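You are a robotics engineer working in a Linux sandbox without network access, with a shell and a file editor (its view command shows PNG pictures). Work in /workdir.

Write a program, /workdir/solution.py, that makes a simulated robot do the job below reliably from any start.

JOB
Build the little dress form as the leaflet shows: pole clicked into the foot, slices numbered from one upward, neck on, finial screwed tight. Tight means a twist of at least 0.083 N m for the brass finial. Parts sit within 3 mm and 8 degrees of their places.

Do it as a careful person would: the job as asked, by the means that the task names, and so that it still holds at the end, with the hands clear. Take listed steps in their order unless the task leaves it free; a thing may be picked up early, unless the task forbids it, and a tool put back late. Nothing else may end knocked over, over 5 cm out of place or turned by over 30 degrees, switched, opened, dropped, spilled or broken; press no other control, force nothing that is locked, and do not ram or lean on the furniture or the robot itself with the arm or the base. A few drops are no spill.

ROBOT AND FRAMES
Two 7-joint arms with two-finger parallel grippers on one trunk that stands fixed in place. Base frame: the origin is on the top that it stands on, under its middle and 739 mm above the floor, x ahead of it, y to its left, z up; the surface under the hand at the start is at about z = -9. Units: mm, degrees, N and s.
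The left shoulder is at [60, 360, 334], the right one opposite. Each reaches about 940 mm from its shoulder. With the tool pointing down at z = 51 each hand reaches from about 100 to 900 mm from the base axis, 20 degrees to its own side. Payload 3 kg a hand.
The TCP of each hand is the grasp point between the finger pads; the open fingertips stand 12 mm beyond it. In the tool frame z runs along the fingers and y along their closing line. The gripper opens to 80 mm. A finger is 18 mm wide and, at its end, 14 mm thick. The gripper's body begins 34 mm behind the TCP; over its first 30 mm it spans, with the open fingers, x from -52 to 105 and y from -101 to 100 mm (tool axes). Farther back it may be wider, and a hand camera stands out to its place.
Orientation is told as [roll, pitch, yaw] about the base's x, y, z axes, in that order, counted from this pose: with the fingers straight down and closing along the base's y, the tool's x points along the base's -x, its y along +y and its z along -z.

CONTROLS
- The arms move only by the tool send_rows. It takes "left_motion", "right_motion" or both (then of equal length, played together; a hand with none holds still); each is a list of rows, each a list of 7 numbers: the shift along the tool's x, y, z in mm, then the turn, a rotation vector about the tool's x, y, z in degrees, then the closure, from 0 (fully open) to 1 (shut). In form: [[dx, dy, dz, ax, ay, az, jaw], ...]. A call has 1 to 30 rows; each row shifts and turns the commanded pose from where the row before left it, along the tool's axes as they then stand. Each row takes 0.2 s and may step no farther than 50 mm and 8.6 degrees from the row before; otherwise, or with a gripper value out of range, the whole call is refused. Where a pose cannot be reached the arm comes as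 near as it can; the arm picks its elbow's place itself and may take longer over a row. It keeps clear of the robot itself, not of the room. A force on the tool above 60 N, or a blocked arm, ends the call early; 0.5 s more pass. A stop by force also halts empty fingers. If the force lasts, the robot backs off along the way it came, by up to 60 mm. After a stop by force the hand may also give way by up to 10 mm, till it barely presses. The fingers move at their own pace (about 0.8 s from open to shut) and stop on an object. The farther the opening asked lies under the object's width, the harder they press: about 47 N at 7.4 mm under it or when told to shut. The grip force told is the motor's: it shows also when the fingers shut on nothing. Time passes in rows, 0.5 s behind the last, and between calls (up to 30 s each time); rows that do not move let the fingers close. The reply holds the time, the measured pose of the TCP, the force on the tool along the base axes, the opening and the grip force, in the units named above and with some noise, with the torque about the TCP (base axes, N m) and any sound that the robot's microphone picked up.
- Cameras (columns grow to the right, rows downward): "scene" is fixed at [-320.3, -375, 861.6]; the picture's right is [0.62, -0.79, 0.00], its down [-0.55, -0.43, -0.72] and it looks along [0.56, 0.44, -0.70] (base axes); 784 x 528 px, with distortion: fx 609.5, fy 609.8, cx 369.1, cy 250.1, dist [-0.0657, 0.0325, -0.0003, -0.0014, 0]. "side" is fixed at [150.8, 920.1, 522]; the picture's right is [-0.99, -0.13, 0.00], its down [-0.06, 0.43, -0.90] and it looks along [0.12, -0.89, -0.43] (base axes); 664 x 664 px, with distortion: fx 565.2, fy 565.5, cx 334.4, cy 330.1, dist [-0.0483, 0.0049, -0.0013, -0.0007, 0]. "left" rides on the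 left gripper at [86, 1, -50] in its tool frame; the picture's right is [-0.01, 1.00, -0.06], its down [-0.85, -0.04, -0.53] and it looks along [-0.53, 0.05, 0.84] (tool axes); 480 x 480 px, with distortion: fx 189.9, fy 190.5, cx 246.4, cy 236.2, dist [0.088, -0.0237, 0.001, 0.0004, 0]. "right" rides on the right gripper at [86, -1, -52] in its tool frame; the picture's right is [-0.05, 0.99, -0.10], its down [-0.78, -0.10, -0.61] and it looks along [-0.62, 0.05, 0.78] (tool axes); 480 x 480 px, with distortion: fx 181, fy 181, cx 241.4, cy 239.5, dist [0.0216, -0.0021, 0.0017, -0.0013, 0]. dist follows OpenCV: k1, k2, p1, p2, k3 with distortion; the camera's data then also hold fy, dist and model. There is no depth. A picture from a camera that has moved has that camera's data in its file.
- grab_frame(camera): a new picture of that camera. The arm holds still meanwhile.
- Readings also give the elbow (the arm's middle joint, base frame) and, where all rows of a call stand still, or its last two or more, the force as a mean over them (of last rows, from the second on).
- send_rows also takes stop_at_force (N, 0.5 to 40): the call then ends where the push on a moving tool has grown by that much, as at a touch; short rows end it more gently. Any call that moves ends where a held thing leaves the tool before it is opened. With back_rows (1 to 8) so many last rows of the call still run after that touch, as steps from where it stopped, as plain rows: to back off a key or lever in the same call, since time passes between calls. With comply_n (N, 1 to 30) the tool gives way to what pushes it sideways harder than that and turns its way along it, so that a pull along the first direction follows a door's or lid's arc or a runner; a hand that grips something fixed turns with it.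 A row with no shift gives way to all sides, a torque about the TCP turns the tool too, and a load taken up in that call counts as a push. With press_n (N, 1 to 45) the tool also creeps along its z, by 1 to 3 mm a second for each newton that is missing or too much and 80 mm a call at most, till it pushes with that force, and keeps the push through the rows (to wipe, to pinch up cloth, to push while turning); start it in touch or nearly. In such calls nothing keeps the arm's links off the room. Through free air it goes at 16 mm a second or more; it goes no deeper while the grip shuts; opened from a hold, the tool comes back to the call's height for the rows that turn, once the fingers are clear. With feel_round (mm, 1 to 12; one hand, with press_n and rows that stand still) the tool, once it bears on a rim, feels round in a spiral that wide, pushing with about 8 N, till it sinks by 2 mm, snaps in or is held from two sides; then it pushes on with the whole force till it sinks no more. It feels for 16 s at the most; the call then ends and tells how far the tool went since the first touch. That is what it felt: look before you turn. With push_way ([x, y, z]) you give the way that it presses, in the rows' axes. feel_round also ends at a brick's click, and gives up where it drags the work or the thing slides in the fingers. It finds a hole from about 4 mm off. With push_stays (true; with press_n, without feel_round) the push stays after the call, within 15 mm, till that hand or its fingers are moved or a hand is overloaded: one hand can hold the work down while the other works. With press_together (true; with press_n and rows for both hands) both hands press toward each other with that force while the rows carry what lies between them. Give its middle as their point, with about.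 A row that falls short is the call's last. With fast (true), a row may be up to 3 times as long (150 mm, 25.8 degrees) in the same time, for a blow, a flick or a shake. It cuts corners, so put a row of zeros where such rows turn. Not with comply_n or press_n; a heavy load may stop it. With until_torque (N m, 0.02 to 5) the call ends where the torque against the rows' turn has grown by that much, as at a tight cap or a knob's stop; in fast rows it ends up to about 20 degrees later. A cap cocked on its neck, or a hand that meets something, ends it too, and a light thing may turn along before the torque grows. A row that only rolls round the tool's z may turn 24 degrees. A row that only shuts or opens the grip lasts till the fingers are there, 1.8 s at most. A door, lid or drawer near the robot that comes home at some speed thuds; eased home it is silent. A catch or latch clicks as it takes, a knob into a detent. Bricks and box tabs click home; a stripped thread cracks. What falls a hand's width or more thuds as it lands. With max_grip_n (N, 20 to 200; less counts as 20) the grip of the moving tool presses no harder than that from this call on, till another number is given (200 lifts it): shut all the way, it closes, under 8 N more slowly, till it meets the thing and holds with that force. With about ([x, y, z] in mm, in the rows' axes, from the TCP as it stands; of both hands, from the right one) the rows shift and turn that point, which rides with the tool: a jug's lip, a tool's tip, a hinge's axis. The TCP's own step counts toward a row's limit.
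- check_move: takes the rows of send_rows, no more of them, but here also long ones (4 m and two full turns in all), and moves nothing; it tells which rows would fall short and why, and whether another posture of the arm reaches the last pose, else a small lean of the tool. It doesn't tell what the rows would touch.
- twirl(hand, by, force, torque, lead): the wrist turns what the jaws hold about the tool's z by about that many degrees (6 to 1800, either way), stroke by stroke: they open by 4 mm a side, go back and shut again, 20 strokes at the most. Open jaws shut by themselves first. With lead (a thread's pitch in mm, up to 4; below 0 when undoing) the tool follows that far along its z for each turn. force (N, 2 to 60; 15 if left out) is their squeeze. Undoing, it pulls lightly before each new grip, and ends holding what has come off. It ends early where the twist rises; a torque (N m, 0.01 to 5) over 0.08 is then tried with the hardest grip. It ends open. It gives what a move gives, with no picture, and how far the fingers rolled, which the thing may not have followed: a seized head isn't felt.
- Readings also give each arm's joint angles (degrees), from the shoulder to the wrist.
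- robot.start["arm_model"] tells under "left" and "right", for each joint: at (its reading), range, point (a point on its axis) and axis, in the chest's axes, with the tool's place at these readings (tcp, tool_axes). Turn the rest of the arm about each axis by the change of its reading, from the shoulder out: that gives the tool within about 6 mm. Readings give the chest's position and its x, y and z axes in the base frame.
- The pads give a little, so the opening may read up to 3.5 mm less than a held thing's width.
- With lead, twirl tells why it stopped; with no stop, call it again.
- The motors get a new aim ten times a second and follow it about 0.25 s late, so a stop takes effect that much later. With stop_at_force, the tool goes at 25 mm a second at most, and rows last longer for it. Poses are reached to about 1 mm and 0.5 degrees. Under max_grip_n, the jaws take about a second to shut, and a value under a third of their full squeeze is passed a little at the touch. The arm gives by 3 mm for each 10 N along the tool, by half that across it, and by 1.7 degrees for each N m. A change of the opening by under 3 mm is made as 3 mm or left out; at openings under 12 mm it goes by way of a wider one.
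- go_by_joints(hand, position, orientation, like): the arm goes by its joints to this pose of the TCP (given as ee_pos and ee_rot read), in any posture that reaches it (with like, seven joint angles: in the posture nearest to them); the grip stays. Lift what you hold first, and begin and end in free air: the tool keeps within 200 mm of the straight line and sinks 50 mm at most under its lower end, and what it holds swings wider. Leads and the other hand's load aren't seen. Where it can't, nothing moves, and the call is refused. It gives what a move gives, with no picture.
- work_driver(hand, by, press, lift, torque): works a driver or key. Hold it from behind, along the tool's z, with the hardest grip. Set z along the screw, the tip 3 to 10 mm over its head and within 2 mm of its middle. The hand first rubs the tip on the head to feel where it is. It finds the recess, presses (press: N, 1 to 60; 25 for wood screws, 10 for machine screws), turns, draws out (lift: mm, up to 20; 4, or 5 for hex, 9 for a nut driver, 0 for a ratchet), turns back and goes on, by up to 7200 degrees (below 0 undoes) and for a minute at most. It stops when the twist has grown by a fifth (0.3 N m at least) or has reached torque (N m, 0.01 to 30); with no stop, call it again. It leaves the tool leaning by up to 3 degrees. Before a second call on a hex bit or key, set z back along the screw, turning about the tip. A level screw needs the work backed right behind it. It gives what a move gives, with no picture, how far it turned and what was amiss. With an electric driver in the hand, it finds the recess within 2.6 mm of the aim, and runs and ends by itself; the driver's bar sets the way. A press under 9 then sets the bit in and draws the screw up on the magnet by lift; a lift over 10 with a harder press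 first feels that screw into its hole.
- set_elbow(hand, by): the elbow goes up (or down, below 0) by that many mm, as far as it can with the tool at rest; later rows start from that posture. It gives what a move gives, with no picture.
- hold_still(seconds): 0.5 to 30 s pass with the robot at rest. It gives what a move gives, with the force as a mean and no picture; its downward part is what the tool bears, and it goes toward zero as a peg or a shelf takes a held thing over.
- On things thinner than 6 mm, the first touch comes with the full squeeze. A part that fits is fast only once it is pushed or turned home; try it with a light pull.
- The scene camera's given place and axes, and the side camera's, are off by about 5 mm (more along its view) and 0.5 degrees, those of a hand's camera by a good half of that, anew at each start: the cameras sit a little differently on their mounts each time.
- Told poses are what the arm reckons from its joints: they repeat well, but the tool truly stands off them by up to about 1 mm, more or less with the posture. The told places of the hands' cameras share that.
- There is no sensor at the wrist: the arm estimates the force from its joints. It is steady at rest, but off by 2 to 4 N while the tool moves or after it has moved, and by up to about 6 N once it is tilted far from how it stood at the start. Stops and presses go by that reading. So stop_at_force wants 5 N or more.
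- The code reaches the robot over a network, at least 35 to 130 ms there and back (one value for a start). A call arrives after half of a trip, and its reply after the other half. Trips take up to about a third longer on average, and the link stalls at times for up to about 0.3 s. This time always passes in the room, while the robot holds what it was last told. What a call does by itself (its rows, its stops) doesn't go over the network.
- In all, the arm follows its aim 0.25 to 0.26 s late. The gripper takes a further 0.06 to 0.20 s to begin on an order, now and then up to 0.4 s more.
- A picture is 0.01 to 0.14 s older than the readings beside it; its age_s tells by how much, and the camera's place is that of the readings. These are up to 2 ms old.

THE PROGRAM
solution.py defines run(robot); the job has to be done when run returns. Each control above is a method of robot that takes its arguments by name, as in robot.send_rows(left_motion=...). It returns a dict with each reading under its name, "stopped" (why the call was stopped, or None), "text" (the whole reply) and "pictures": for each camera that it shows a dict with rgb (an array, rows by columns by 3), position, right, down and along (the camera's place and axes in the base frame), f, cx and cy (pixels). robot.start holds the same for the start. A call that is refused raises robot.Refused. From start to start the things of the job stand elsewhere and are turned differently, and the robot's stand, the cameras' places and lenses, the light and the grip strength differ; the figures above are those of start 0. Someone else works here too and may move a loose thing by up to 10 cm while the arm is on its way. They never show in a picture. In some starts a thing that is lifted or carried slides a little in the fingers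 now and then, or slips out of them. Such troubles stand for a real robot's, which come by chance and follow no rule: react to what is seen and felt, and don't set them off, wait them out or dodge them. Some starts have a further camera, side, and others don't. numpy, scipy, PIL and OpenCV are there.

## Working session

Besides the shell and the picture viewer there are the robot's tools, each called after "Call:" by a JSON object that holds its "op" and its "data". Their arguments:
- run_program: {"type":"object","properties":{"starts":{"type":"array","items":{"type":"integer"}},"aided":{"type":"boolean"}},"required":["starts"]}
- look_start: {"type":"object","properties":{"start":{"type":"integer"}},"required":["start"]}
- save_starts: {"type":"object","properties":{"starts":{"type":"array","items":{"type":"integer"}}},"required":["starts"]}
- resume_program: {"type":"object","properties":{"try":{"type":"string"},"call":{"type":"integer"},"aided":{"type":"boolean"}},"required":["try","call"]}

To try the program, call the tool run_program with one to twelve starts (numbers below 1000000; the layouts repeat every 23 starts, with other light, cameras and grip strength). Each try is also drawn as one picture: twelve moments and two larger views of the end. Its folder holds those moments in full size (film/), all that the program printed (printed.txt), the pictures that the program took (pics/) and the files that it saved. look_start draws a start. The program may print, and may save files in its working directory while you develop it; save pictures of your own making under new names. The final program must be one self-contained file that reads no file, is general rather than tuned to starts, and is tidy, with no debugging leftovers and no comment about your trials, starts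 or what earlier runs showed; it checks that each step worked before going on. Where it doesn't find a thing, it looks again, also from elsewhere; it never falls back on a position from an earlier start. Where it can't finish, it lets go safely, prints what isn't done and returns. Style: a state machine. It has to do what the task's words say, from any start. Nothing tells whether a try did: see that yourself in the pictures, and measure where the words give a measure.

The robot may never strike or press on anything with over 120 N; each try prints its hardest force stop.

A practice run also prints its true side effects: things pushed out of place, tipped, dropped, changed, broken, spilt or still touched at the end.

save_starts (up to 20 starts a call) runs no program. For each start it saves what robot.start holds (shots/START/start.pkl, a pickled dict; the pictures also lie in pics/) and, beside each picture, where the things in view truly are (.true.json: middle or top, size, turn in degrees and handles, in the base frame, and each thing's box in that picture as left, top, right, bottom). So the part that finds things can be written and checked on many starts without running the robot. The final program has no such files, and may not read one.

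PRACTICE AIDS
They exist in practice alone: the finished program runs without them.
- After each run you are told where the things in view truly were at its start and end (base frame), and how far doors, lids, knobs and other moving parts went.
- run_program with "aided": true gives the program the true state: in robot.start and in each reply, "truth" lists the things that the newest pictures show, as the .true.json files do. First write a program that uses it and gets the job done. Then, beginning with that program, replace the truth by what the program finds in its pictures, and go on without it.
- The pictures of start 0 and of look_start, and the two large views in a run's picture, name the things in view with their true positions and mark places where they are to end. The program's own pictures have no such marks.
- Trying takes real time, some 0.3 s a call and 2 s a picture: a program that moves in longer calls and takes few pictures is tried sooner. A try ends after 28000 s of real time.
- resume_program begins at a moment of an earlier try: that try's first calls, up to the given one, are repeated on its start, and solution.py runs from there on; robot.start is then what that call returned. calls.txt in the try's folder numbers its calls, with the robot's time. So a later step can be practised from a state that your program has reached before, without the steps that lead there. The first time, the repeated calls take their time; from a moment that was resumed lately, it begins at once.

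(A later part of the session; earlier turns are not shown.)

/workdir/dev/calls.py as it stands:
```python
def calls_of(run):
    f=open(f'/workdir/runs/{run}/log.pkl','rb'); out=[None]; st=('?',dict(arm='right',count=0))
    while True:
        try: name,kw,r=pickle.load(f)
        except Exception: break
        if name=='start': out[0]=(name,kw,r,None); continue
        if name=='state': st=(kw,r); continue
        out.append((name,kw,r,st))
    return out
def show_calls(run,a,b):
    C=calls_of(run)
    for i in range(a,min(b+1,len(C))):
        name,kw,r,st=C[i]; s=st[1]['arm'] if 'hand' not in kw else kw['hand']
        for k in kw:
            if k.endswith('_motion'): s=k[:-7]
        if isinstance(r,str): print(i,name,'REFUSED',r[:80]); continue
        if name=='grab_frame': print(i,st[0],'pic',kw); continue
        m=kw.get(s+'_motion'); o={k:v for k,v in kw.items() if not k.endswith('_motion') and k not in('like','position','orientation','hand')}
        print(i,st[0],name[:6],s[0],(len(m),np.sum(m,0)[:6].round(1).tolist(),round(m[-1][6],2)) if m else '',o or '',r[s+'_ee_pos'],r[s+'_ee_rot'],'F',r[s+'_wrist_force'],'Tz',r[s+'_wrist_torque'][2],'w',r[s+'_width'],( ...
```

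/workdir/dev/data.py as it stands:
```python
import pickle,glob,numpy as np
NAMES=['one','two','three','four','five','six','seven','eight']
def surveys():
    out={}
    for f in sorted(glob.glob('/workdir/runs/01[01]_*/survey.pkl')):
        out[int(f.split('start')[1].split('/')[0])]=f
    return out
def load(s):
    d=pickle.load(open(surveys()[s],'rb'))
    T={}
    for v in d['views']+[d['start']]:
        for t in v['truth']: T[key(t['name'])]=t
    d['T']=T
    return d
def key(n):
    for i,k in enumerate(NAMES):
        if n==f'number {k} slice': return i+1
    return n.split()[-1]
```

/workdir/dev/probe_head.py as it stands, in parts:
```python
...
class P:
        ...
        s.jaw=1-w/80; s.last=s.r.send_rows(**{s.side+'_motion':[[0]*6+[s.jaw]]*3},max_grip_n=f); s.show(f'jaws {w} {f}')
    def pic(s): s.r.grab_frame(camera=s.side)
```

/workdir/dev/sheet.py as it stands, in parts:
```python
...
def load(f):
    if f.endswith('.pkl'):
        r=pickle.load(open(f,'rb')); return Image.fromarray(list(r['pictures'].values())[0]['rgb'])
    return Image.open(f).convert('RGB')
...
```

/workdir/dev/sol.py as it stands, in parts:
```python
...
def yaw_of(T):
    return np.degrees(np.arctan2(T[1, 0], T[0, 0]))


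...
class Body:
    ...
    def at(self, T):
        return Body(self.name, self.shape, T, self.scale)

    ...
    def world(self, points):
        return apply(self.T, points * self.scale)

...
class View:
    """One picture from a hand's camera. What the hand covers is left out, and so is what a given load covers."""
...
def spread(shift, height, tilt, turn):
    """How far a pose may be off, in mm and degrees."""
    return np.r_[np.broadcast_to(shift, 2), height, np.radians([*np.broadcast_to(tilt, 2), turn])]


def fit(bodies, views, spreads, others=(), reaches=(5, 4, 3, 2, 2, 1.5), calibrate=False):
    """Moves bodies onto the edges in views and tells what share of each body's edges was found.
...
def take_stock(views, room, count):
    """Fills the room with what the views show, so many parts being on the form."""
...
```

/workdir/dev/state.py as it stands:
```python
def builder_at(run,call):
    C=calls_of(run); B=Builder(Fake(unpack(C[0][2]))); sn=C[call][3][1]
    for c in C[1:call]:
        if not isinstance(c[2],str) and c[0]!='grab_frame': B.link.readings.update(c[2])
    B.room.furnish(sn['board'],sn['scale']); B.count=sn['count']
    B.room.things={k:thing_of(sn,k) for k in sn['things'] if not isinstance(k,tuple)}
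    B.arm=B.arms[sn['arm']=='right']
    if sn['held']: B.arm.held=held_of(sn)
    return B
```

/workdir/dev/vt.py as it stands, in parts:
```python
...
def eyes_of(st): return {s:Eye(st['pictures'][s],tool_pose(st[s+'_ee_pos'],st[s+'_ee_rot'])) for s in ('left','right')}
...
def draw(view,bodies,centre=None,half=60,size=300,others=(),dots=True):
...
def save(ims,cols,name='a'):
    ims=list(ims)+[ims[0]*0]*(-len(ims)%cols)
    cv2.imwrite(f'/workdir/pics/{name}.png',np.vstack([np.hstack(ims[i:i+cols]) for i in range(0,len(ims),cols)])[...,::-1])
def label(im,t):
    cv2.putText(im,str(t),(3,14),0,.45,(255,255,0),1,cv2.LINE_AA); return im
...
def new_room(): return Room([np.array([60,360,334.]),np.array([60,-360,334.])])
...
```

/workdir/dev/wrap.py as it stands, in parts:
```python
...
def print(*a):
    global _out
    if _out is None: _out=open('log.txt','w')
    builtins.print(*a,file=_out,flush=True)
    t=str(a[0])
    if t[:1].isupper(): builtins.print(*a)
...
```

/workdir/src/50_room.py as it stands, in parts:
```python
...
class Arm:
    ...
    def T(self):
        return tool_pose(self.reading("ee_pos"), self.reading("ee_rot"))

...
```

Call:
{"op": "run_program", "data": {"starts": [1048,1049,1050,1051,1052,1053,1054,1055,1056,1057,1058,1059]}}

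```text
start 1048: the program ran to its end; ended at 638 s after 383 calls; force stops 0; side effects: none; picture: runs/054_start1048/film.png
truly, at the start (base frame, mm): iron foot middle [289.0, 6.0, 32.0], turned -179.0 degrees; number one slice middle [377.0, -185.0, 11.0], turned -156.0 degrees; number two slice middle [370.0, 328.0, 11.0], turned 165.0 degrees; number three slice middle [162.0, -4.0, 11.0], turned 179.0 degrees; number four slice middle [447.0, 188.0, 11.0], turned -167.0 degrees; number five slice middle [226.0, 352.0, 11.0], turned 132.0 degrees; number six slice middle [165.0, -146.0, 11.0], turned -124.0 degrees; number seven slice middle [320.0, 178.0, 11.0], turned 100.0 degrees; number eight slice middle [401.0, -312.0, 11.0], turned 73.0 degrees; wooden neck middle [300.0, 277.0, 12.0], turned 12.0 degrees; flat pole middle [393.0, -96.0, 96.0], turned 81.0 degrees; brass finial middle [463.0, 339.0, 18.0], turned -42.0 degrees; leaflet middle [592.0, 19.0, 130.0], turned -98.0 degrees; blue work board middle [316.0, 27.0, 13.0], turned -99.0 degrees; orange t-shirt middle [364.0, 547.0, 28.0], its own corners (two of the hem, then the upper outer ends) [[372.0, 512.0, 4.0], [380.0, 538.0, -2.0], [457.0, 591.0, -2.0], [260.0, 535.0, -2.0]], the middle of its top edge [353.0, 593.0, -1.0], 21% lying open
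truly, at the end (base frame, mm): iron foot middle [290.0, 5.0, 32.0], turned -179.0 degrees; number one slice middle [290.0, 5.0, 69.0], turned -178.0 degrees; number two slice middle [289.0, 5.0, 85.0], turned -178.0 degrees; number three slice middle [289.0, 5.0, 101.0], turned -179.0 degrees; number four slice middle [289.0, 5.0, 117.0], turned -179.0 degrees; number five slice middle [289.0, 5.0, 132.0], turned -178.0 degrees; number six slice middle [289.0, 5.0, 148.0], turned -178.0 degrees; number seven slice middle [289.0, 6.0, 164.0], turned 1.0 degrees; number eight slice middle [290.0, 5.0, 180.0], turned 2.0 degrees; wooden neck middle [290.0, 5.0, 197.0], turned 1.0 degrees; flat pole middle [290.0, 5.0, 128.0], turned -178.0 degrees; brass finial middle [290.0, 5.0, 223.0], turned -113.0 degrees
The finial has taken a twist of at least 0.25 N m.
The dress form is built.

start 1049: the program ran to its end; ended at 949 s after 524 calls; force stops 0; side effects: none; picture: runs/054_start1049/film.png
truly, at the start (base frame, mm): iron foot middle [357.0, 131.0, 33.0], turned -100.0 degrees; number one slice middle [368.0, 24.0, 13.0], turned -18.0 degrees; number two slice middle [242.0, 251.0, 13.0], turned -130.0 degrees; number three slice middle [227.0, 91.0, 13.0], turned 35.0 degrees; number four slice middle [493.0, 450.0, 13.0], turned -113.0 degrees; number five slice middle [453.0, 242.0, 13.0], turned -166.0 degrees; number six slice middle [297.0, -136.0, 13.0], turned -100.0 degrees; number seven slice middle [377.0, 252.0, 13.0], turned 83.0 degrees; number eight slice middle [461.0, -114.0, 13.0], turned 161.0 degrees; wooden neck middle [456.0, 376.0, 14.0], turned 29.0 degrees; flat pole middle [446.0, 19.0, 95.0], turned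 87.0 degrees; brass finial middle [265.0, 409.0, 20.0], turned 8.0 degrees; leaflet middle [624.0, 117.0, 132.0], turned -93.0 degrees; orange t-shirt middle [351.0, 651.0, 30.0], its own corners (two of the hem, then the upper outer ends) [[363.0, 616.0, 6.0], [367.0, 643.0, 1.0], [438.0, 704.0, 1.0], [248.0, 628.0, 1.0]], the middle of its top edge [335.0, 695.0, 1.0], 21% lying open; blue work board middle [359.0, 129.0, 14.0], turned -93.0 degrees
truly, at the end (base frame, mm): iron foot middle [357.0, 131.0, 33.0], turned -100.0 degrees; number one slice middle [356.0, 131.0, 69.0], turned 82.0 degrees; number two slice middle [356.0, 131.0, 84.0], turned -100.0 degrees; number three slice middle [357.0, 131.0, 99.0], turned 77.0 degrees; number four slice middle [357.0, 131.0, 114.0], turned 79.0 degrees; number five slice middle [357.0, 131.0, 130.0], turned 79.0 degrees; number six slice middle [357.0, 130.0, 145.0], turned -101.0 degrees; number seven slice middle [356.0, 131.0, 160.0], turned 80.0 degrees; number eight slice middle [356.0, 131.0, 176.0], turned 80.0 degrees; wooden neck middle [356.0, 131.0, 192.0], turned -102.0 degrees; flat pole middle [357.0, 131.0, 125.0], turned 79.0 degrees; brass finial middle [357.0, 131.0, 217.0], turned -148.0 degrees
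FETCH: the finial is not where it was
The finial has taken a twist of at least 0.12 N m.
The dress form is built.

start 1050: the program ran to its end; ended at 626 s after 380 calls; force stops 0; side effects: none; picture: runs/054_start1050/film.png
truly, at the start (base frame, mm): iron foot middle [354.0, -55.0, 24.0], turned -75.0 degrees; number one slice middle [356.0, -398.0, 2.0], turned -96.0 degrees; number two slice middle [368.0, 94.0, 4.0], turned 142.0 degrees; number three slice middle [252.0, 103.0, 4.0], turned -177.0 degrees; number four slice middle [325.0, 291.0, 4.0], turned 125.0 degrees; number five slice middle [474.0, -54.0, 4.0], turned 52.0 degrees; number six slice middle [248.0, -155.0, 4.0], turned 134.0 degrees; number seven slice middle [389.0, -157.0, 4.0], turned -1.0 degrees; number eight slice middle [496.0, -328.0, 4.0], turned -81.0 degrees; wooden neck middle [242.0, 257.0, 5.0], turned 116.0 degrees; flat pole middle [466.0, -138.0, 86.0], turned 94.0 degrees; brass finial middle [440.0, 295.0, 11.0], turned -153.0 degrees; leaflet middle [630.0, -18.0, 123.0], turned -86.0 degrees; blue work board middle [366.0, -39.0, 5.0], turned -86.0 degrees; orange t-shirt middle [294.0, 479.0, 21.0], its own corners (two of the hem, then the upper outer ends) [[310.0, 445.0, -3.0], [311.0, 473.0, -8.0], [374.0, 542.0, -9.0], [195.0, 443.0, -8.0]], the middle of its top edge [272.0, 521.0, -8.0], 21% lying open
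truly, at the end (base frame, mm): iron foot middle [354.0, -54.0, 24.0], turned -75.0 degrees; number one slice middle [355.0, -54.0, 60.0], turned -75.0 degrees; number two slice middle [355.0, -54.0, 75.0], turned 106.0 degrees; number three slice middle [354.0, -54.0, 91.0], turned 106.0 degrees; number four slice middle [355.0, -54.0, 106.0], turned 107.0 degrees; number five slice middle [354.0, -54.0, 121.0], turned 105.0 degrees; number six slice middle [354.0, -54.0, 137.0], turned 104.0 degrees; number seven slice middle [354.0, -54.0, 152.0], turned -76.0 degrees; number eight slice middle [354.0, -54.0, 168.0], turned -75.0 degrees; wooden neck middle [354.0, -54.0, 184.0], turned 105.0 degrees; flat pole middle [354.0, -54.0, 117.0], turned -75.0 degrees; brass finial middle [354.0, -54.0, 209.0], turned -96.0 degrees
The finial has taken a twist of at least 0.10 N m.
The dress form is built.

start 1051: the program ran to its end; ended at 734 s after 453 calls; force stops 0; side effects: none; picture: runs/054_start1051/film.png
truly, at the start (base frame, mm): iron foot middle [319.0, -83.0, 26.0], turned -97.0 degrees; number one slice middle [409.0, -375.0, 7.0], turned -40.0 degrees; number two slice middle [263.0, 154.0, 7.0], turned -37.0 degrees; number three slice middle [438.0, -12.0, 7.0], turned 113.0 degrees; number four slice middle [228.0, 221.0, 7.0], turned 18.0 degrees; number five slice middle [436.0, 121.0, 7.0], turned -78.0 degrees; number six slice middle [207.0, -144.0, 7.0], turned 48.0 degrees; number seven slice middle [314.0, -207.0, 7.0], turned 106.0 degrees; number eight slice middle [291.0, -425.0, 5.0], turned 48.0 degrees; wooden neck middle [479.0, 162.0, 8.0], turned 50.0 degrees; flat pole middle [389.0, -197.0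, 86.0], turned 82.0 degrees; brass finial middle [389.0, 266.0, 8.0], turned 177.0 degrees; leaflet middle [589.0, -78.0, 126.0], turned -96.0 degrees; blue work board middle [316.0, -83.0, 8.0], turned -98.0 degrees; orange t-shirt middle [354.0, 449.0, 24.0], its own corners (two of the hem, then the upper outer ends) [[364.0, 414.0, 0.0], [370.0, 440.0, -5.0], [445.0, 498.0, -5.0], [250.0, 432.0, -5.0]], the middle of its top edge [341.0, 495.0, -5.0], 21% lying open
truly, at the end (base frame, mm): iron foot middle [319.0, -82.0, 26.0], turned -97.0 degrees; number one slice middle [319.0, -82.0, 61.0], turned -97.0 degrees; number two slice middle [319.0, -82.0, 75.0], turned 83.0 degrees; number three slice middle [319.0, -82.0, 90.0], turned -97.0 degrees; number four slice middle [319.0, -82.0, 105.0], turned 86.0 degrees; number five slice middle [319.0, -82.0, 120.0], turned -94.0 degrees; number six slice middle [319.0, -82.0, 135.0], turned 81.0 degrees; number seven slice middle [319.0, -82.0, 150.0], turned -98.0 degrees; number eight slice middle [319.0, -82.0, 164.0], turned 86.0 degrees; wooden neck middle [319.0, -82.0, 180.0], turned -96.0 degrees; flat pole middle [319.0, -82.0, 116.0], turned 84.0 degrees; brass finial middle [319.0, -82.0, 204.0], turned -91.0 degrees
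FETCH: the fingers missed slice 6
The finial has taken a twist of at least 0.27 N m.
The dress form is built.

start 1052: the program ran to its end; ended at 605 s after 402 calls; force stops 0; side effects: none; picture: runs/054_start1052/film.png
truly, at the start (base frame, mm): iron foot middle [326.0, -11.0, 26.0], turned -72.0 degrees; number one slice middle [274.0, 137.0, 6.0], turned 65.0 degrees; number two slice middle [222.0, 318.0, 4.0], turned -175.0 degrees; number three slice middle [202.0, -54.0, 6.0], turned 64.0 degrees; number four slice middle [194.0, 210.0, 6.0], turned -132.0 degrees; number five slice middle [424.0, -58.0, 6.0], turned -166.0 degrees; number six slice middle [260.0, -207.0, 6.0], turned 17.0 degrees; number seven slice middle [411.0, 153.0, 6.0], turned 33.0 degrees; number eight slice middle [401.0, -250.0, 6.0], turned 159.0 degrees; wooden neck middle [430.0, 284.0, 7.0], turned -71.0 degrees; flat pole middle [422.0, -119.0, 86.0], turned 92.0 degrees; brass finial middle [176.0, 135.0, 11.0], turned -49.0 degrees; leaflet middle [593.0, -18.0, 125.0], turned -88.0 degrees; blue work board middle [328.0, -19.0, 7.0], turned -88.0 degrees
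truly, at the end (base frame, mm): iron foot middle [327.0, -11.0, 26.0], turned -79.0 degrees; number one slice middle [327.0, -11.0, 61.0], turned -79.0 degrees; number two slice middle [327.0, -12.0, 76.0], turned 101.0 degrees; number three slice middle [327.0, -12.0, 91.0], turned 99.0 degrees; number four slice middle [327.0, -12.0, 106.0], turned 99.0 degrees; number five slice middle [326.0, -11.0, 121.0], turned -79.0 degrees; number six slice middle [327.0, -11.0, 136.0], turned -80.0 degrees; number seven slice middle [326.0, -11.0, 151.0], turned -79.0 degrees; number eight slice middle [326.0, -12.0, 166.0], turned 101.0 degrees; wooden neck middle [327.0, -11.0, 182.0], turned -78.0 degrees; flat pole middle [327.0, -11.0, 117.0], turned 101.0 degrees; brass finial middle [327.0, -11.0, 206.0], turned 124.0 degrees
The finial has taken a twist of at least 0.23 N m.
The dress form is built.

start 1053: the program ran to its end; ended at 902 s after 523 calls; force stops 0; side effects: none; picture: runs/054_start1053/film.png
truly, at the start (base frame, mm): iron foot middle [331.0, 14.0, 31.0], turned -114.0 degrees; number one slice middle [284.0, -158.0, 10.0], turned -104.0 degrees; number two slice middle [257.0, 183.0, 10.0], turned 86.0 degrees; number three slice middle [104.0, -51.0, 4.0], turned -142.0 degrees; number four slice middle [507.0, 298.0, 10.0], turned 65.0 degrees; number five slice middle [432.0, -34.0, 10.0], turned 3.0 degrees; number six slice middle [439.0, 70.0, 10.0], turned 109.0 degrees; number seven slice middle [203.0, -320.0, 10.0], turned -89.0 degrees; number eight slice middle [371.0, -257.0, 10.0], turned -55.0 degrees; wooden neck middle [390.0, 321.0, 11.0], turned 98.0 degrees; flat pole middle [397.0, -125.0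, 94.0], turned 76.0 degrees; brass finial middle [306.0, 331.0, 17.0], turned 9.0 degrees; leaflet middle [595.0, -76.0, 129.0], turned -105.0 degrees; orange t-shirt middle [426.0, 516.0, 27.0], its own corners (two of the hem, then the upper outer ends) [[430.0, 480.0, 3.0], [440.0, 505.0, -3.0], [522.0, 552.0, -3.0], [320.0, 513.0, -3.0]], the middle of its top edge [418.0, 563.0, -2.0], 21% lying open; blue work board middle [332.0, 3.0, 11.0], turned -104.0 degrees
truly, at the end (base frame, mm): iron foot middle [332.0, 14.0, 31.0], turned -115.0 degrees; number one slice middle [331.0, 14.0, 67.0], turned -115.0 degrees; number two slice middle [332.0, 14.0, 83.0], turned 69.0 degrees; number three slice middle [332.0, 14.0, 99.0], turned -114.0 degrees; number four slice middle [332.0, 14.0, 114.0], turned 66.0 degrees; number five slice middle [332.0, 14.0, 130.0], turned 68.0 degrees; number six slice middle [332.0, 14.0, 146.0], turned 65.0 degrees; number seven slice middle [332.0, 14.0, 161.0], turned -114.0 degrees; number eight slice middle [332.0, 14.0, 177.0], turned 65.0 degrees; wooden neck middle [332.0, 14.0, 194.0], turned 68.0 degrees; flat pole middle [332.0, 14.0, 126.0], turned 66.0 degrees; brass finial middle [332.0, 14.0, 219.0], turned -78.0 degrees
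FETCH: slice 3 did not come up
FETCH: the fingers missed slice 8
FETCH: the fingers missed slice 8
FETCH: the fingers missed slice 8
FETCH: the fingers missed slice 8
FETCH: the fingers missed slice 8
FETCH: the fingers missed slice 8
SET_DOWN: the left arm was stopped on its way: stopped (left hand): the held thing left the tool; the commanded pose is now the measured one
The finial has taken a twist of at least 0.27 N m.
The dress form is built.

start 1054: the program ran to its end; ended at 802 s after 458 calls; force stops 0; side effects: none; picture: runs/054_start1054/film.png
truly, at the start (base frame, mm): iron foot middle [298.0, -140.0, 31.0], turned -113.0 degrees; number one slice middle [431.0, -440.0, 10.0], turned -10.0 degrees; number two slice middle [358.0, 3.0, 10.0], turned 115.0 degrees; number three slice middle [137.0, -158.0, 5.0], turned 89.0 degrees; number four slice middle [450.0, -61.0, 10.0], turned 11.0 degrees; number five slice middle [220.0, 98.0, 10.0], turned -72.0 degrees; number six slice middle [207.0, -40.0, 10.0], turned -25.0 degrees; number seven slice middle [356.0, -344.0, 10.0], turned 76.0 degrees; number eight slice middle [272.0, -494.0, 10.0], turned 177.0 degrees; wooden neck middle [259.0, 140.0, 11.0], turned 29.0 degrees; flat pole middle [415.0, -270.0, 94.0], turned 86.0 degrees; brass finial middle [386.0, 181.0, 17.0], turned 45.0 degrees; leaflet middle [594.0, -174.0, 129.0], turned -94.0 degrees; blue work board middle [330.0, -155.0, 12.0], turned -94.0 degrees; orange t-shirt middle [335.0, 367.0, 27.0], its own corners (two of the hem, then the upper outer ends) [[346.0, 332.0, 3.0], [351.0, 358.0, -2.0], [424.0, 418.0, -2.0], [232.0, 346.0, -2.0]], the middle of its top edge [320.0, 412.0, -2.0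], 21% lying open
truly, at the end (base frame, mm): iron foot middle [298.0, -140.0, 31.0], turned -113.0 degrees; number one slice middle [298.0, -140.0, 68.0], turned 67.0 degrees; number two slice middle [298.0, -140.0, 83.0], turned 70.0 degrees; number three slice middle [299.0, -140.0, 99.0], turned 67.0 degrees; number four slice middle [299.0, -140.0, 115.0], turned -113.0 degrees; number five slice middle [299.0, -140.0, 130.0], turned -113.0 degrees; number six slice middle [298.0, -140.0, 146.0], turned -114.0 degrees; number seven slice middle [298.0, -139.0, 162.0], turned 67.0 degrees; number eight slice middle [298.0, -140.0, 178.0], turned 66.0 degrees; wooden neck middle [298.0, -140.0, 194.0], turned 67.0 degrees; flat pole middle [298.0, -140.0, 126.0], turned 67.0 degrees; brass finial middle [298.0, -140.0, 220.0], turned 63.0 degrees; leaflet middle [594.0, -174.0, 129.0], turned -94.0 degrees; orange t-shirt middle [335.0, 367.0, 27.0], its own corners (two of the hem, then the upper outer ends) [[346.0, 332.0, 3.0], [351.0, 358.0, -2.0], [424.0, 418.0, -2.0], [232.0, 346.0, -2.0]], the middle of its top edge [320.0, 412.0, -2.0], 21% lying open
LINE_UP: the left arm was stopped on its way: stopped (left hand): the held thing left the tool; the commanded pose is now the measured one
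FETCH: slice 7 did not come up
FETCH: the fingers met something on the way to slice 8
FETCH: the fingers met something on the way to slice 8
The finial has taken a twist of at least 0.49 N m.
The dress form is built.

start 1055: the program ran to its end; ended at 775 s after 569 calls; force stops 0; side effects: none; picture: runs/054_start1055/film.png
truly, at the start (base frame, mm): iron foot middle [387.0, 41.0, 28.0], turned -42.0 degrees; number one slice middle [246.0, -117.0, 9.0], turned -137.0 degrees; number two slice middle [483.0, 352.0, 7.0], turned 75.0 degrees; number three slice middle [105.0, 4.0, 3.0], turned 65.0 degrees; number four slice middle [344.0, 361.0, 8.0], turned 29.0 degrees; number five slice middle [331.0, -133.0, 9.0], turned -138.0 degrees; number six slice middle [460.0, 163.0, 9.0], turned -137.0 degrees; number seven slice middle [355.0, 161.0, 9.0], turned 90.0 degrees; number eight slice middle [231.0, -220.0, 9.0], turned 175.0 degrees; wooden neck middle [290.0, 156.0, 10.0], turned 120.0 degrees; flat pole middle [418.0, -92.0, 89.0], turned 82.0 degrees; brass finial middle [406.0, 293.0, 15.0], turned 173.0 degrees; leaflet middle [619.0, 56.0, 128.0], turned -100.0 degrees; blue work board middle [344.0, 24.0, 10.0], turned -98.0 degrees; orange t-shirt middle [386.0, 544.0, 26.0], its own corners (two of the hem, then the upper outer ends) [[395.0, 508.0, 2.0], [402.0, 535.0, -3.0], [478.0, 589.0, -4.0], [282.0, 531.0, -3.0]], the middle of its top edge [374.0, 590.0, -3.0], 21% lying open
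truly, at the end (base frame, mm): iron foot middle [389.0, 41.0, 28.0], turned -43.0 degrees; number one slice middle [389.0, 41.0, 63.0], turned -40.0 degrees; number two slice middle [389.0, 40.0, 78.0], turned -43.0 degrees; number three slice middle [389.0, 41.0, 93.0], turned -43.0 degrees; number four slice middle [389.0, 41.0, 108.0], turned -44.0 degrees; number five slice middle [389.0, 41.0, 123.0], turned -44.0 degrees; number six slice middle [389.0, 40.0, 139.0], turned 137.0 degrees; number seven slice middle [389.0, 40.0, 154.0], turned 136.0 degrees; number eight slice middle [389.0, 41.0, 169.0], turned -43.0 degrees; wooden neck middle [389.0, 41.0, 185.0], turned 136.0 degrees; flat pole middle [389.0, 41.0, 119.0], turned 137.0 degrees; brass finial middle [389.0, 41.0, 209.0], turned 174.0 degrees
LOWER: the pole did not go onto the form
LOWER: the pole did not go onto the form
LOWER: the pole did not go onto the form
The finial has taken a twist of at least 0.09 N m.
The dress form is built.

start 1056: the program ran to its end; ended at 660 s after 417 calls; force stops 0; side effects: none; picture: runs/054_start1056/film.png
truly, at the start (base frame, mm): iron foot middle [371.0, -68.0, 26.0], turned 104.0 degrees; number one slice middle [334.0, 67.0, 6.0], turned 55.0 degrees; number two slice middle [307.0, -381.0, 6.0], turned -5.0 degrees; number three slice middle [197.0, -57.0, 5.0], turned 54.0 degrees; number four slice middle [271.0, 243.0, 6.0], turned -95.0 degrees; number five slice middle [450.0, 61.0, 6.0], turned -16.0 degrees; number six slice middle [370.0, -219.0, 6.0], turned 64.0 degrees; number seven slice middle [245.0, 91.0, 6.0], turned -84.0 degrees; number eight slice middle [503.0, -396.0, 6.0], turned -173.0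 degrees; wooden neck middle [225.0, 175.0, 7.0], turned -157.0 degrees; flat pole middle [447.0, -177.0, 90.0], turned 91.0 degrees; brass finial middle [394.0, 246.0, 12.0], turned -33.0 degrees; leaflet middle [622.0, -44.0, 124.0], turned -85.0 degrees
truly, at the end (base frame, mm): iron foot middle [370.0, -68.0, 26.0], turned 103.0 degrees; number one slice middle [370.0, -68.0, 63.0], turned 103.0 degrees; number two slice middle [370.0, -68.0, 79.0], turned -78.0 degrees; number three slice middle [370.0, -68.0, 95.0], turned 103.0 degrees; number four slice middle [371.0, -68.0, 110.0], turned -77.0 degrees; number five slice middle [370.0, -68.0, 126.0], turned 106.0 degrees; number six slice middle [371.0, -68.0, 142.0], turned 103.0 degrees; number seven slice middle [371.0, -68.0, 158.0], turned -77.0 degrees; number eight slice middle [370.0, -68.0, 174.0], turned -77.0 degrees; wooden neck middle [371.0, -68.0, 190.0], turned -76.0 degrees; flat pole middle [370.0, -68.0, 122.0], turned 103.0 degrees; brass finial middle [370.0, -68.0, 216.0], turned -35.0 degrees
FETCH: the fingers missed slice 5
The finial has taken a twist of at least 0.25 N m.
The dress form is built.

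start 1057: the program ran to its end; ended at 617 s after 398 calls; force stops 0; side effects: none; picture: runs/054_start1057/film.png
truly, at the start (base frame, mm): iron foot middle [375.0, -2.0, 33.0], turned -86.0 degrees; number one slice middle [454.0, 357.0, 12.0], turned 122.0 degrees; number two slice middle [399.0, 137.0, 13.0], turned -116.0 degrees; number three slice middle [223.0, -100.0, 11.0], turned 100.0 degrees; number four slice middle [454.0, 84.0, 13.0], turned -149.0 degrees; number five slice middle [261.0, 314.0, 13.0], turned -98.0 degrees; number six slice middle [389.0, -318.0, 13.0], turned -179.0 degrees; number seven slice middle [351.0, -165.0, 13.0], turned -86.0 degrees; number eight slice middle [477.0, -262.0, 13.0], turned 33.0 degrees; wooden neck middle [376.0, 326.0, 14.0], turned -150.0 degrees; flat pole middle [465.0, -93.0, 95.0], turned 91.0 degrees; brass finial middle [338.0, 293.0, 20.0], turned -156.0 degrees; leaflet middle [641.0, 81.0, 132.0], turned -91.0 degrees; blue work board middle [371.0, 10.0, 14.0], turned -89.0 degrees
truly, at the end (base frame, mm): iron foot middle [376.0, -2.0, 33.0], turned -87.0 degrees; number one slice middle [376.0, -2.0, 69.0], turned 91.0 degrees; number two slice middle [376.0, -2.0, 84.0], turned -87.0 degrees; number three slice middle [376.0, -2.0, 99.0], turned 92.0 degrees; number four slice middle [376.0, -2.0, 114.0], turned -89.0 degrees; number five slice middle [376.0, -2.0, 130.0], turned 93.0 degrees; number six slice middle [376.0, -2.0, 145.0], turned 92.0 degrees; number seven slice middle [376.0, -2.0, 160.0], turned -87.0 degrees; number eight slice middle [376.0, -2.0, 176.0], turned -86.0 degrees; wooden neck middle [376.0, -3.0, 192.0], turned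 -87.0 degrees; flat pole middle [376.0, -2.0, 126.0], turned 93.0 degrees; brass finial middle [376.0, -2.0, 217.0], turned -51.0 degrees
The finial has taken a twist of at least 0.14 N m.
The dress form is built.

start 1058: the program ran to its end; ended at 711 s after 439 calls; force stops 0; side effects: none; picture: runs/054_start1058/film.png
truly, at the start (base frame, mm): iron foot middle [291.0, -13.0, 24.0], turned -95.0 degrees; number one slice middle [263.0, -360.0, 2.0], turned 82.0 degrees; number two slice middle [271.0, -119.0, 5.0], turned -117.0 degrees; number three slice middle [125.0, 56.0, -1.0], turned 97.0 degrees; number four slice middle [334.0, 298.0, 5.0], turned -1.0 degrees; number five slice middle [387.0, 18.0, 5.0], turned -6.0 degrees; number six slice middle [376.0, 141.0, 5.0], turned 179.0 degrees; number seven slice middle [219.0, 293.0, 5.0], turned -166.0 degrees; number eight slice middle [153.0, -220.0, 5.0], turned 77.0 degrees; wooden neck middle [485.0, 309.0, 3.0], turned -7.0 degrees; flat pole middle [359.0, -116.0, 84.0], turned 79.0 degrees; brass finial middle [440.0, 288.0, 11.0], turned -16.0 degrees; leaflet middle [557.0, -68.0, 124.0], turned -102.0 degrees; orange t-shirt middle [359.0, 520.0, 22.0], its own corners (two of the hem, then the upper outer ends) [[366.0, 484.0, -2.0], [374.0, 510.0, -7.0], [453.0, 560.0, -8.0], [254.0, 512.0, -7.0]], the middle of its top edge [349.0, 566.0, -7.0], 21% lying open; blue work board middle [292.0, 2.0, 6.0], turned -101.0 degrees
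truly, at the end (base frame, mm): iron foot middle [292.0, -13.0, 24.0], turned -96.0 degrees; number one slice middle [292.0, -13.0, 59.0], turned 84.0 degrees; number two slice middle [291.0, -13.0, 74.0], turned -96.0 degrees; number three slice middle [292.0, -13.0, 89.0], turned 84.0 degrees; number four slice middle [292.0, -13.0, 103.0], turned -97.0 degrees; number five slice middle [292.0, -13.0, 118.0], turned 85.0 degrees; number six slice middle [292.0, -13.0, 133.0], turned 85.0 degrees; number seven slice middle [292.0, -13.0, 148.0], turned 83.0 degrees; number eight slice middle [292.0, -13.0, 163.0], turned 83.0 degrees; wooden neck middle [291.0, -13.0, 179.0], turned 85.0 degrees; flat pole middle [292.0, -13.0, 114.0], turned 85.0 degrees; brass finial middle [292.0, -13.0, 203.0], turned 132.0 degrees
The finial has taken a twist of at least 0.21 N m.
The dress form is built.

start 1059: the program ran to its end; ended at 965 s after 536 calls; force stops 2, the hardest at 266 N; side effects: none; picture: runs/054_start1059/film.png
truly, at the start (base frame, mm): iron foot middle [322.0, -90.0, 33.0], turned 19.0 degrees; number one slice middle [373.0, -372.0, 12.0], turned 34.0 degrees; number two slice middle [281.0, 117.0, 12.0], turned -58.0 degrees; number three slice middle [202.0, -127.0, 10.0], turned -173.0 degrees; number four slice middle [504.0, 198.0, 11.0], turned -157.0 degrees; number five slice middle [451.0, -1.0, 12.0], turned -89.0 degrees; number six slice middle [377.0, -226.0, 12.0], turned -91.0 degrees; number seven slice middle [419.0, 97.0, 12.0], turned -74.0 degrees; number eight slice middle [486.0, -329.0, 12.0], turned 93.0 degrees; wooden neck middle [422.0, 211.0, 13.0], turned 35.0 degrees; flat pole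 middle [464.0, -181.0, 97.0], turned -87.0 degrees; brass finial middle [206.0, 213.0, 19.0], turned 128.0 degrees; leaflet middle [627.0, -161.0, 131.0], turned -87.0 degrees; blue work board middle [364.0, -78.0, 14.0], turned -87.0 degrees
truly, at the end (base frame, mm): iron foot middle [323.0, -89.0, 33.0], turned 8.0 degrees; number one slice middle [323.0, -89.0, 70.0], turned 9.0 degrees; number two slice middle [323.0, -89.0, 85.0], turned 10.0 degrees; number three slice middle [323.0, -89.0, 101.0], turned -171.0 degrees; number four slice middle [322.0, -89.0, 117.0], turned -171.0 degrees; number five slice middle [322.0, -89.0, 133.0], turned -172.0 degrees; number six slice middle [323.0, -88.0, 148.0], turned 9.0 degrees; number seven slice middle [323.0, -89.0, 164.0], turned -171.0 degrees; number eight slice middle [323.0, -89.0, 180.0], turned 8.0 degrees; wooden neck middle [323.0, -89.0, 197.0], turned 8.0 degrees; flat pole middle [323.0, -89.0, 128.0], turned 8.0 degrees; brass finial middle [323.0, -89.0, 223.0], turned -155.0 degrees; leaflet middle [631.0, -172.0, 131.0], turned -81.0 degrees
FETCH: slice 2 did not come up
FETCH: slice 8 did not come up
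FETCH: the fingers met something on the way to slice 8
FETCH: slice 8 did not come up
SET_DOWN: the right arm was stopped on its way: stopped (right hand): the force on the tool passed its limit at 266 N (the readings are from after the stop); the commanded pose is now the measured one
SET_DOWN: the right arm was stopped on its way: stopped (right hand): the held thing left the tool; the commanded pose is now the measured one
FETCH: the finial did not come up
The finial has taken a twist of at least 0.13 N m.
The dress form is built.
```

```bash
cd /workdir && ls runs/054_start1059 runs/054_start1059/film | head -30; grep -n "266\|limit" runs/054_start1059/calls.txt | cut -c1-300; sed -n 1,3p runs/054_start1059/calls.txt | cut -c1-400; ls runs/054_start1059/pics | wc -l
```

```text
runs/054_start1059:
calls.txt
film
film.png
pics
printed.txt
solution.py

runs/054_start1059/film:
00_0s.png
01_25s.png
02_86s.png
03_110s.png
04_158s.png
05_200s.png
06_282s.png
07_350s.png
08_520s.png
09_653s.png
10_867s.png
11_965s.png
163:163 266.3 s send_rows
266:266 432.6 s go_by_joints
1 1.4 s send_rows
2 3.0 s send_rows
3 4.3 s go_by_joints
218
```

```bash
cd /workdir && sed -n 195,290p runs/054_start1059/calls.txt | tr '\n' ';' | sed 's/ s / /g; s/send_rows/r/g; s/go_by_joints/GO/g; s/grab_frame/PIC/g'; echo; ls runs/054_start1059/pics | sed -n '80,130p' | tr '\n' ' '; cat runs/054_start1059/pics/$(ls runs/054_start1059/pics | grep json | sed -n 50p); cat dev/probe_head.py
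```

```text
195 313.8 r;196 315.4 r;197 316.7 r;198 316.8 PIC;199 319.6 r;200 321.9 GO;201 321.9 PIC;202 323.0 r;203 325.0 r;204 326.7 r;205 327.9 r;206 329.3 r;207 330.6 r;208 332.1 hold_still;209 333.1 r;210 334.7 r;211 334.8 PIC;212 337.9 r;213 339.4 GO;214 339.5 PIC;215 340.5 r;216 342.7 r;217 344.3 hold_still;218 345.5 r;219 347.1 r;220 347.1 PIC;221 350.0 r;222 352.6 GO;223 352.7 PIC;224 353.7 r;225 356.0 r;226 358.2 r;227 359.1 r;228 360.7 hold_still;229 361.9 r;230 363.4 r;231 363.5 PIC;232 366.6 r;233 369.8 GO;234 369.9 PIC;235 370.9 r;236 372.9 r;237 374.3 r;238 376.0 r;239 377.3 r;240 378.3 r;241 378.4 PIC;242 386.5 GO;243 387.4 hold_still;244 388.6 r;245 396.3 GO;246 397.9 hold_still;247 398.8 r;248 400.4 r;249 401.8 r;250 405.6 GO;251 405.7 PIC;252 407.5 GO;253 407.6 PIC;254 411.9 GO;255 412.0 PIC;256 415.2 GO;257 415.3 PIC;258 418.6 GO;259 418.6 PIC;260 422.3 GO;261 423.6 r;262 426.6 GO;263 426.6 PIC;264 428.5 GO;265 428.6 PIC;266 432.6 GO;267 432.6 PIC;268 435.1 GO;269 435.1 PIC;270 438.2 GO;271 438.3 PIC;272 464.4 r;273 468.2 GO;274 468.3 PIC;275 469.3 r;276 471.3 r;277 473.8 r;278 475.0 r;279 476.3 r;280 477.3 r;281 477.4 PIC;282 485.8 GO;283 490.4 GO;284 492.4 r;285 494.3 r;286 495.7 r;287 496.7 r;288 497.7 r;289 497.8 PIC;290 499.2 r;
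189_left.png 194_right.json 194_right.png 201_right.json 201_right.png 205_right.json 205_right.png 211_right.json 211_right.png 215_right.json 215_right.png 221_right.json 221_right.png 223_right.json 223_right.png 230_right.json 230_right.png 233_right.json 233_right.png 244_right.json 244_right.png 247_right.json 247_right.png 253_right.json 253_right.png 257_right.json 257_right.png 265_right.json 265_right.png 269_right.json 269_right.png 276_right.json 276_right.png 287_right.json 287_right.png 289_right.json 289_right.png 291_right.json 291_right.png 293_right.json 293_right.png 296_right.json 296_right.png 300_left.json 300_left.png 302_left.json 302_left.png 304_left.json 304_left.png 306_left.json 306_left.png {"position": [441.7, -276.5, 213.4], "right": [-0.0061, 0.961, -0.2764], "down": [0.9973, 0.0261, 0.0687], "along": [0.0732, -0.2752, -0.9586], "f": 216.0, "cx": 227.8, "cy": 250.2, "fy": 216.5, "dist": [0.0653, -0.0258, 0.0017, 0.0005, 0], "model": "radial", "age_s": 0.045}import numpy as np
from scipy.spatial.transform import Rotation
class P:
    def __init__(s,robot,side):
        s.r=robot; s.side=side; s.last=robot.start; s.jaw=1-robot.start[side+'_width']/80; s.show('start')
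    def show(s,t):
        r=s.last; k=s.side+'_'; print(t,r[k+'ee_pos'],r[k+'wrist_force'],'w',r[k+'width'],r[k+'finger_force'],(r.get('stopped') or '')[:90])
    def move(s,v,n=1,**kw):
        R=Rotation.from_euler('xyz',s.last[s.side+'_ee_rot'],degrees=True).as_matrix()@np.diag([-1,1,-1.])
        d=R.T@np.array(v,float)/n
        s.last=s.r.send_rows(**{s.side+'_motion':[[*map(float,d),0,0,0,s.jaw]]*n},**kw); s.show(f'move {v}')
    def jaws(s,w,f=200):
        s.jaw=1-w/80; s.last=s.r.send_rows(**{s.side+'_motion':[[0]*6+[s.jaw]]*3},max_grip_n=f); s.show(f'jaws {w} {f}')
    def pic(s): s.r.grab_frame(camera=s.side)
```

```bash
cd /workdir && cat > solution.py <<'E'
import pickle
def run(robot):
    st=dict(robot.start)
    print({k:v for k,v in st.items() if k.startswith('right') or k in('left_joint angles','stopped')})
    ps={c:robot.grab_frame(camera=c)['pictures'][c] for c in ('right','scene','left')}
    try: ps['side']=robot.grab_frame(camera='side')['pictures']['side']
    except Exception: pass
    pickle.dump((st,ps),open('st.pkl','wb'))
E
```

```text
(no output)
```

Call:
{"op": "resume_program", "data": {"try": "054_start1059", "call": 240}}

```text
start 1059: the program ran to its end; ended at 379 s after 4 calls; force stops 0; side effects: form slice8 is still touched; picture: runs/055_start1059/film.png
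truly, at the start (base frame, mm): iron foot middle [322.0, -90.0, 33.0], turned 19.0 degrees; number one slice middle [373.0, -372.0, 12.0], turned 34.0 degrees; number two slice middle [281.0, 117.0, 12.0], turned -58.0 degrees; number three slice middle [202.0, -127.0, 10.0], turned -173.0 degrees; number four slice middle [504.0, 198.0, 11.0], turned -157.0 degrees; number five slice middle [451.0, -1.0, 12.0], turned -89.0 degrees; number six slice middle [377.0, -226.0, 12.0], turned -91.0 degrees; number seven slice middle [419.0, 97.0, 12.0], turned -74.0 degrees; number eight slice middle [486.0, -329.0, 12.0], turned 93.0 degrees; wooden neck middle [422.0, 211.0, 13.0], turned 35.0 degrees; flat pole middle [464.0, -181.0, 97.0], turned -87.0 degrees; brass finial middle [206.0, 213.0, 19.0], turned 128.0 degrees; leaflet middle [627.0, -161.0, 131.0], turned -87.0 degrees; blue work board middle [364.0, -78.0, 14.0], turned -87.0 degrees
truly, at the end (base frame, mm): iron foot middle [323.0, -90.0, 33.0], turned 19.0 degrees; number one slice middle [323.0, -89.0, 70.0], turned 19.0 degrees; number two slice middle [323.0, -90.0, 85.0], turned 21.0 degrees; number three slice middle [323.0, -90.0, 101.0], turned -160.0 degrees; number four slice middle [322.0, -90.0, 117.0], turned -160.0 degrees; number five slice middle [322.0, -89.0, 133.0], turned -161.0 degrees; number six slice middle [322.0, -89.0, 149.0], turned 19.0 degrees; number seven slice middle [323.0, -90.0, 165.0], turned -161.0 degrees; number eight slice middle [485.0, -318.0, 73.0], turned 93.0 degrees; wooden neck middle [422.0, 211.0, 13.0], turned 35.0 degrees; flat pole middle [323.0, -90.0, 128.0], turned 19.0 degrees; brass finial middle [206.0, 213.0, 19.0], turned 128.0 degrees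; leaflet middle [644.0, -156.0, 131.0], turned -85.0 degrees; blue work board middle [364.0, -77.0, 14.0], turned -87.0 degrees
{'stopped': None, 'left_joint angles': [1.6, -25.4, -0.1, 127.2, -0.1, 78.2, 1.4], 'right_ee_pos': [483.4, -288.6, 88.1], 'right_ee_rot': [12.6, 22.1, -172.7], 'right_wrist_force': [0.5, 0.4, -1.8], 'right_wrist_torque': [0.04, 0.12, -0.04], 'right_width': 35.5, 'right_finger_force': 39.5, 'right_joint angles': [4.0, 11.5, -0.4, 147.8, -100.3, 11.3, -82.9], 'right_elbow': [203.8, -351.0, 627.0], "right joints allow a turn about the tool's z of": [200.0, -120.0]}
```

Call:
{"op": "resume_program", "data": {"try": "054_start1059", "call": 242}}

```text
start 1059: the program ran to its end; ended at 387 s after 4 calls; force stops 1, the hardest at 266 N; side effects: form slice8 is still touched; form leaflet is still touched; picture: runs/056_start1059/film.png
truly, at the start (base frame, mm): iron foot middle [322.0, -90.0, 33.0], turned 19.0 degrees; number one slice middle [373.0, -372.0, 12.0], turned 34.0 degrees; number two slice middle [281.0, 117.0, 12.0], turned -58.0 degrees; number three slice middle [202.0, -127.0, 10.0], turned -173.0 degrees; number four slice middle [504.0, 198.0, 11.0], turned -157.0 degrees; number five slice middle [451.0, -1.0, 12.0], turned -89.0 degrees; number six slice middle [377.0, -226.0, 12.0], turned -91.0 degrees; number seven slice middle [419.0, 97.0, 12.0], turned -74.0 degrees; number eight slice middle [486.0, -329.0, 12.0], turned 93.0 degrees; wooden neck middle [422.0, 211.0, 13.0], turned 35.0 degrees; flat pole middle [464.0, -181.0, 97.0], turned -87.0 degrees; brass finial middle [206.0, 213.0, 19.0], turned 128.0 degrees; leaflet middle [627.0, -161.0, 131.0], turned -87.0 degrees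; blue work board middle [364.0, -78.0, 14.0], turned -87.0 degrees
truly, at the end (base frame, mm): iron foot middle [323.0, -90.0, 33.0], turned 19.0 degrees; number one slice middle [323.0, -89.0, 70.0], turned 19.0 degrees; number two slice middle [323.0, -90.0, 85.0], turned 21.0 degrees; number three slice middle [323.0, -90.0, 101.0], turned -160.0 degrees; number four slice middle [322.0, -90.0, 117.0], turned -160.0 degrees; number five slice middle [322.0, -89.0, 133.0], turned -161.0 degrees; number six slice middle [322.0, -89.0, 149.0], turned 19.0 degrees; number seven slice middle [323.0, -90.0, 165.0], turned -161.0 degrees; number eight slice middle [504.0, -420.0, 80.0], turned 13.0 degrees; wooden neck middle [422.0, 211.0, 13.0], turned 35.0 degrees; flat pole middle [323.0, -90.0, 128.0], turned 19.0 degrees; brass finial middle [206.0, 213.0, 19.0], turned 128.0 degrees; leaflet middle [631.0, -173.0, 131.0], turned -81.0 degrees; blue work board middle [364.0, -77.0, 14.0], turned -87.0 degrees
{'stopped': 'stopped (right hand): the force on the tool passed its limit at 266 N (the readings are from after the stop); the commanded pose is now the measured one', 'left_joint angles': [1.6, -25.4, -0.1, 127.2, -0.2, 78.1, 1.4], 'right_ee_pos': [533.5, -412.4, 97.2], 'right_ee_rot': [10.0, 22.1, 106.7], 'right_wrist_force': [1.0, -1.4, 2.4], 'right_wrist_torque': [0.23, -0.2, 0.05], 'right_width': 35.5, 'right_finger_force': 39.5, 'right_joint angles': [-4.8, 16.1, 2.9, 136.9, -42.7, 38.1, -70.0], 'right_elbow': [225.8, -370.0, 615.0]}
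```

Call:
{"op": "save_starts", "data": {"starts": [1059,1053,1055]}}

```text
shots/1059: start.pkl, pics/000_scene.true.json, pics/000_right.true.json, pics/000_left.true.json, pics/000_side.true.json
shots/1053: start.pkl, pics/000_scene.true.json, pics/000_right.true.json, pics/000_left.true.json, pics/000_side.true.json
shots/1055: start.pkl, pics/000_scene.true.json, pics/000_right.true.json, pics/000_left.true.json, pics/000_side.true.json
```

```bash
cd /workdir && cat >> dev/vt.py <<'E'
def clean_pics(run):
    import glob,json
    out=[]
    for f in sorted(glob.glob(f'/workdir/runs/{run}/pics/*.json')):
        p=json.load(open(f)); p['rgb']=cv2.imread(f[:-4]+'png')[...,::-1].copy(); n,s=f.split('/')[-1][:-5].split('_'); out.append((int(n),s,p))
    return [o for o in out if o[0]>0]
def clean_views(run,a=0,b=10,eyes=None):
    st=pickle.load(open(f"/workdir/shots/{run.split('start')[1]}/start.pkl",'rb')); eyes=eyes or eyes_of(st)
    return [View(p,eyes[s],80) for n,s,p in clean_pics(run)[a:b]]
E
./py <<'E'
print([(n,s) for n,s,p in clean_pics('054_start1059')][:12])
V=clean_views('054_start1059'); room=new_room(); take_stock(V,room,0)
L=room.things['leaflet']; print(L.world(np.array([96.5,0,0])),yaw_of(L.T),L.T[:3,3], fit([L.at(L.T)],V,[spread(5,1,.05,2)]))
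save([label(draw(v,[L],None,240,400),i) for i,v in enumerate(V)],4)
E
```

```text
[(7, 'left'), (9, 'left'), (12, 'left'), (14, 'left'), (17, 'left'), (22, 'right'), (24, 'right'), (27, 'right'), (29, 'right'), (32, 'right'), (37, 'right'), (45, 'right')]
[601.37 -13.83  -0.08] 3.316135869505353 [505.03 -19.41  -0.1 ] [0.62]
```

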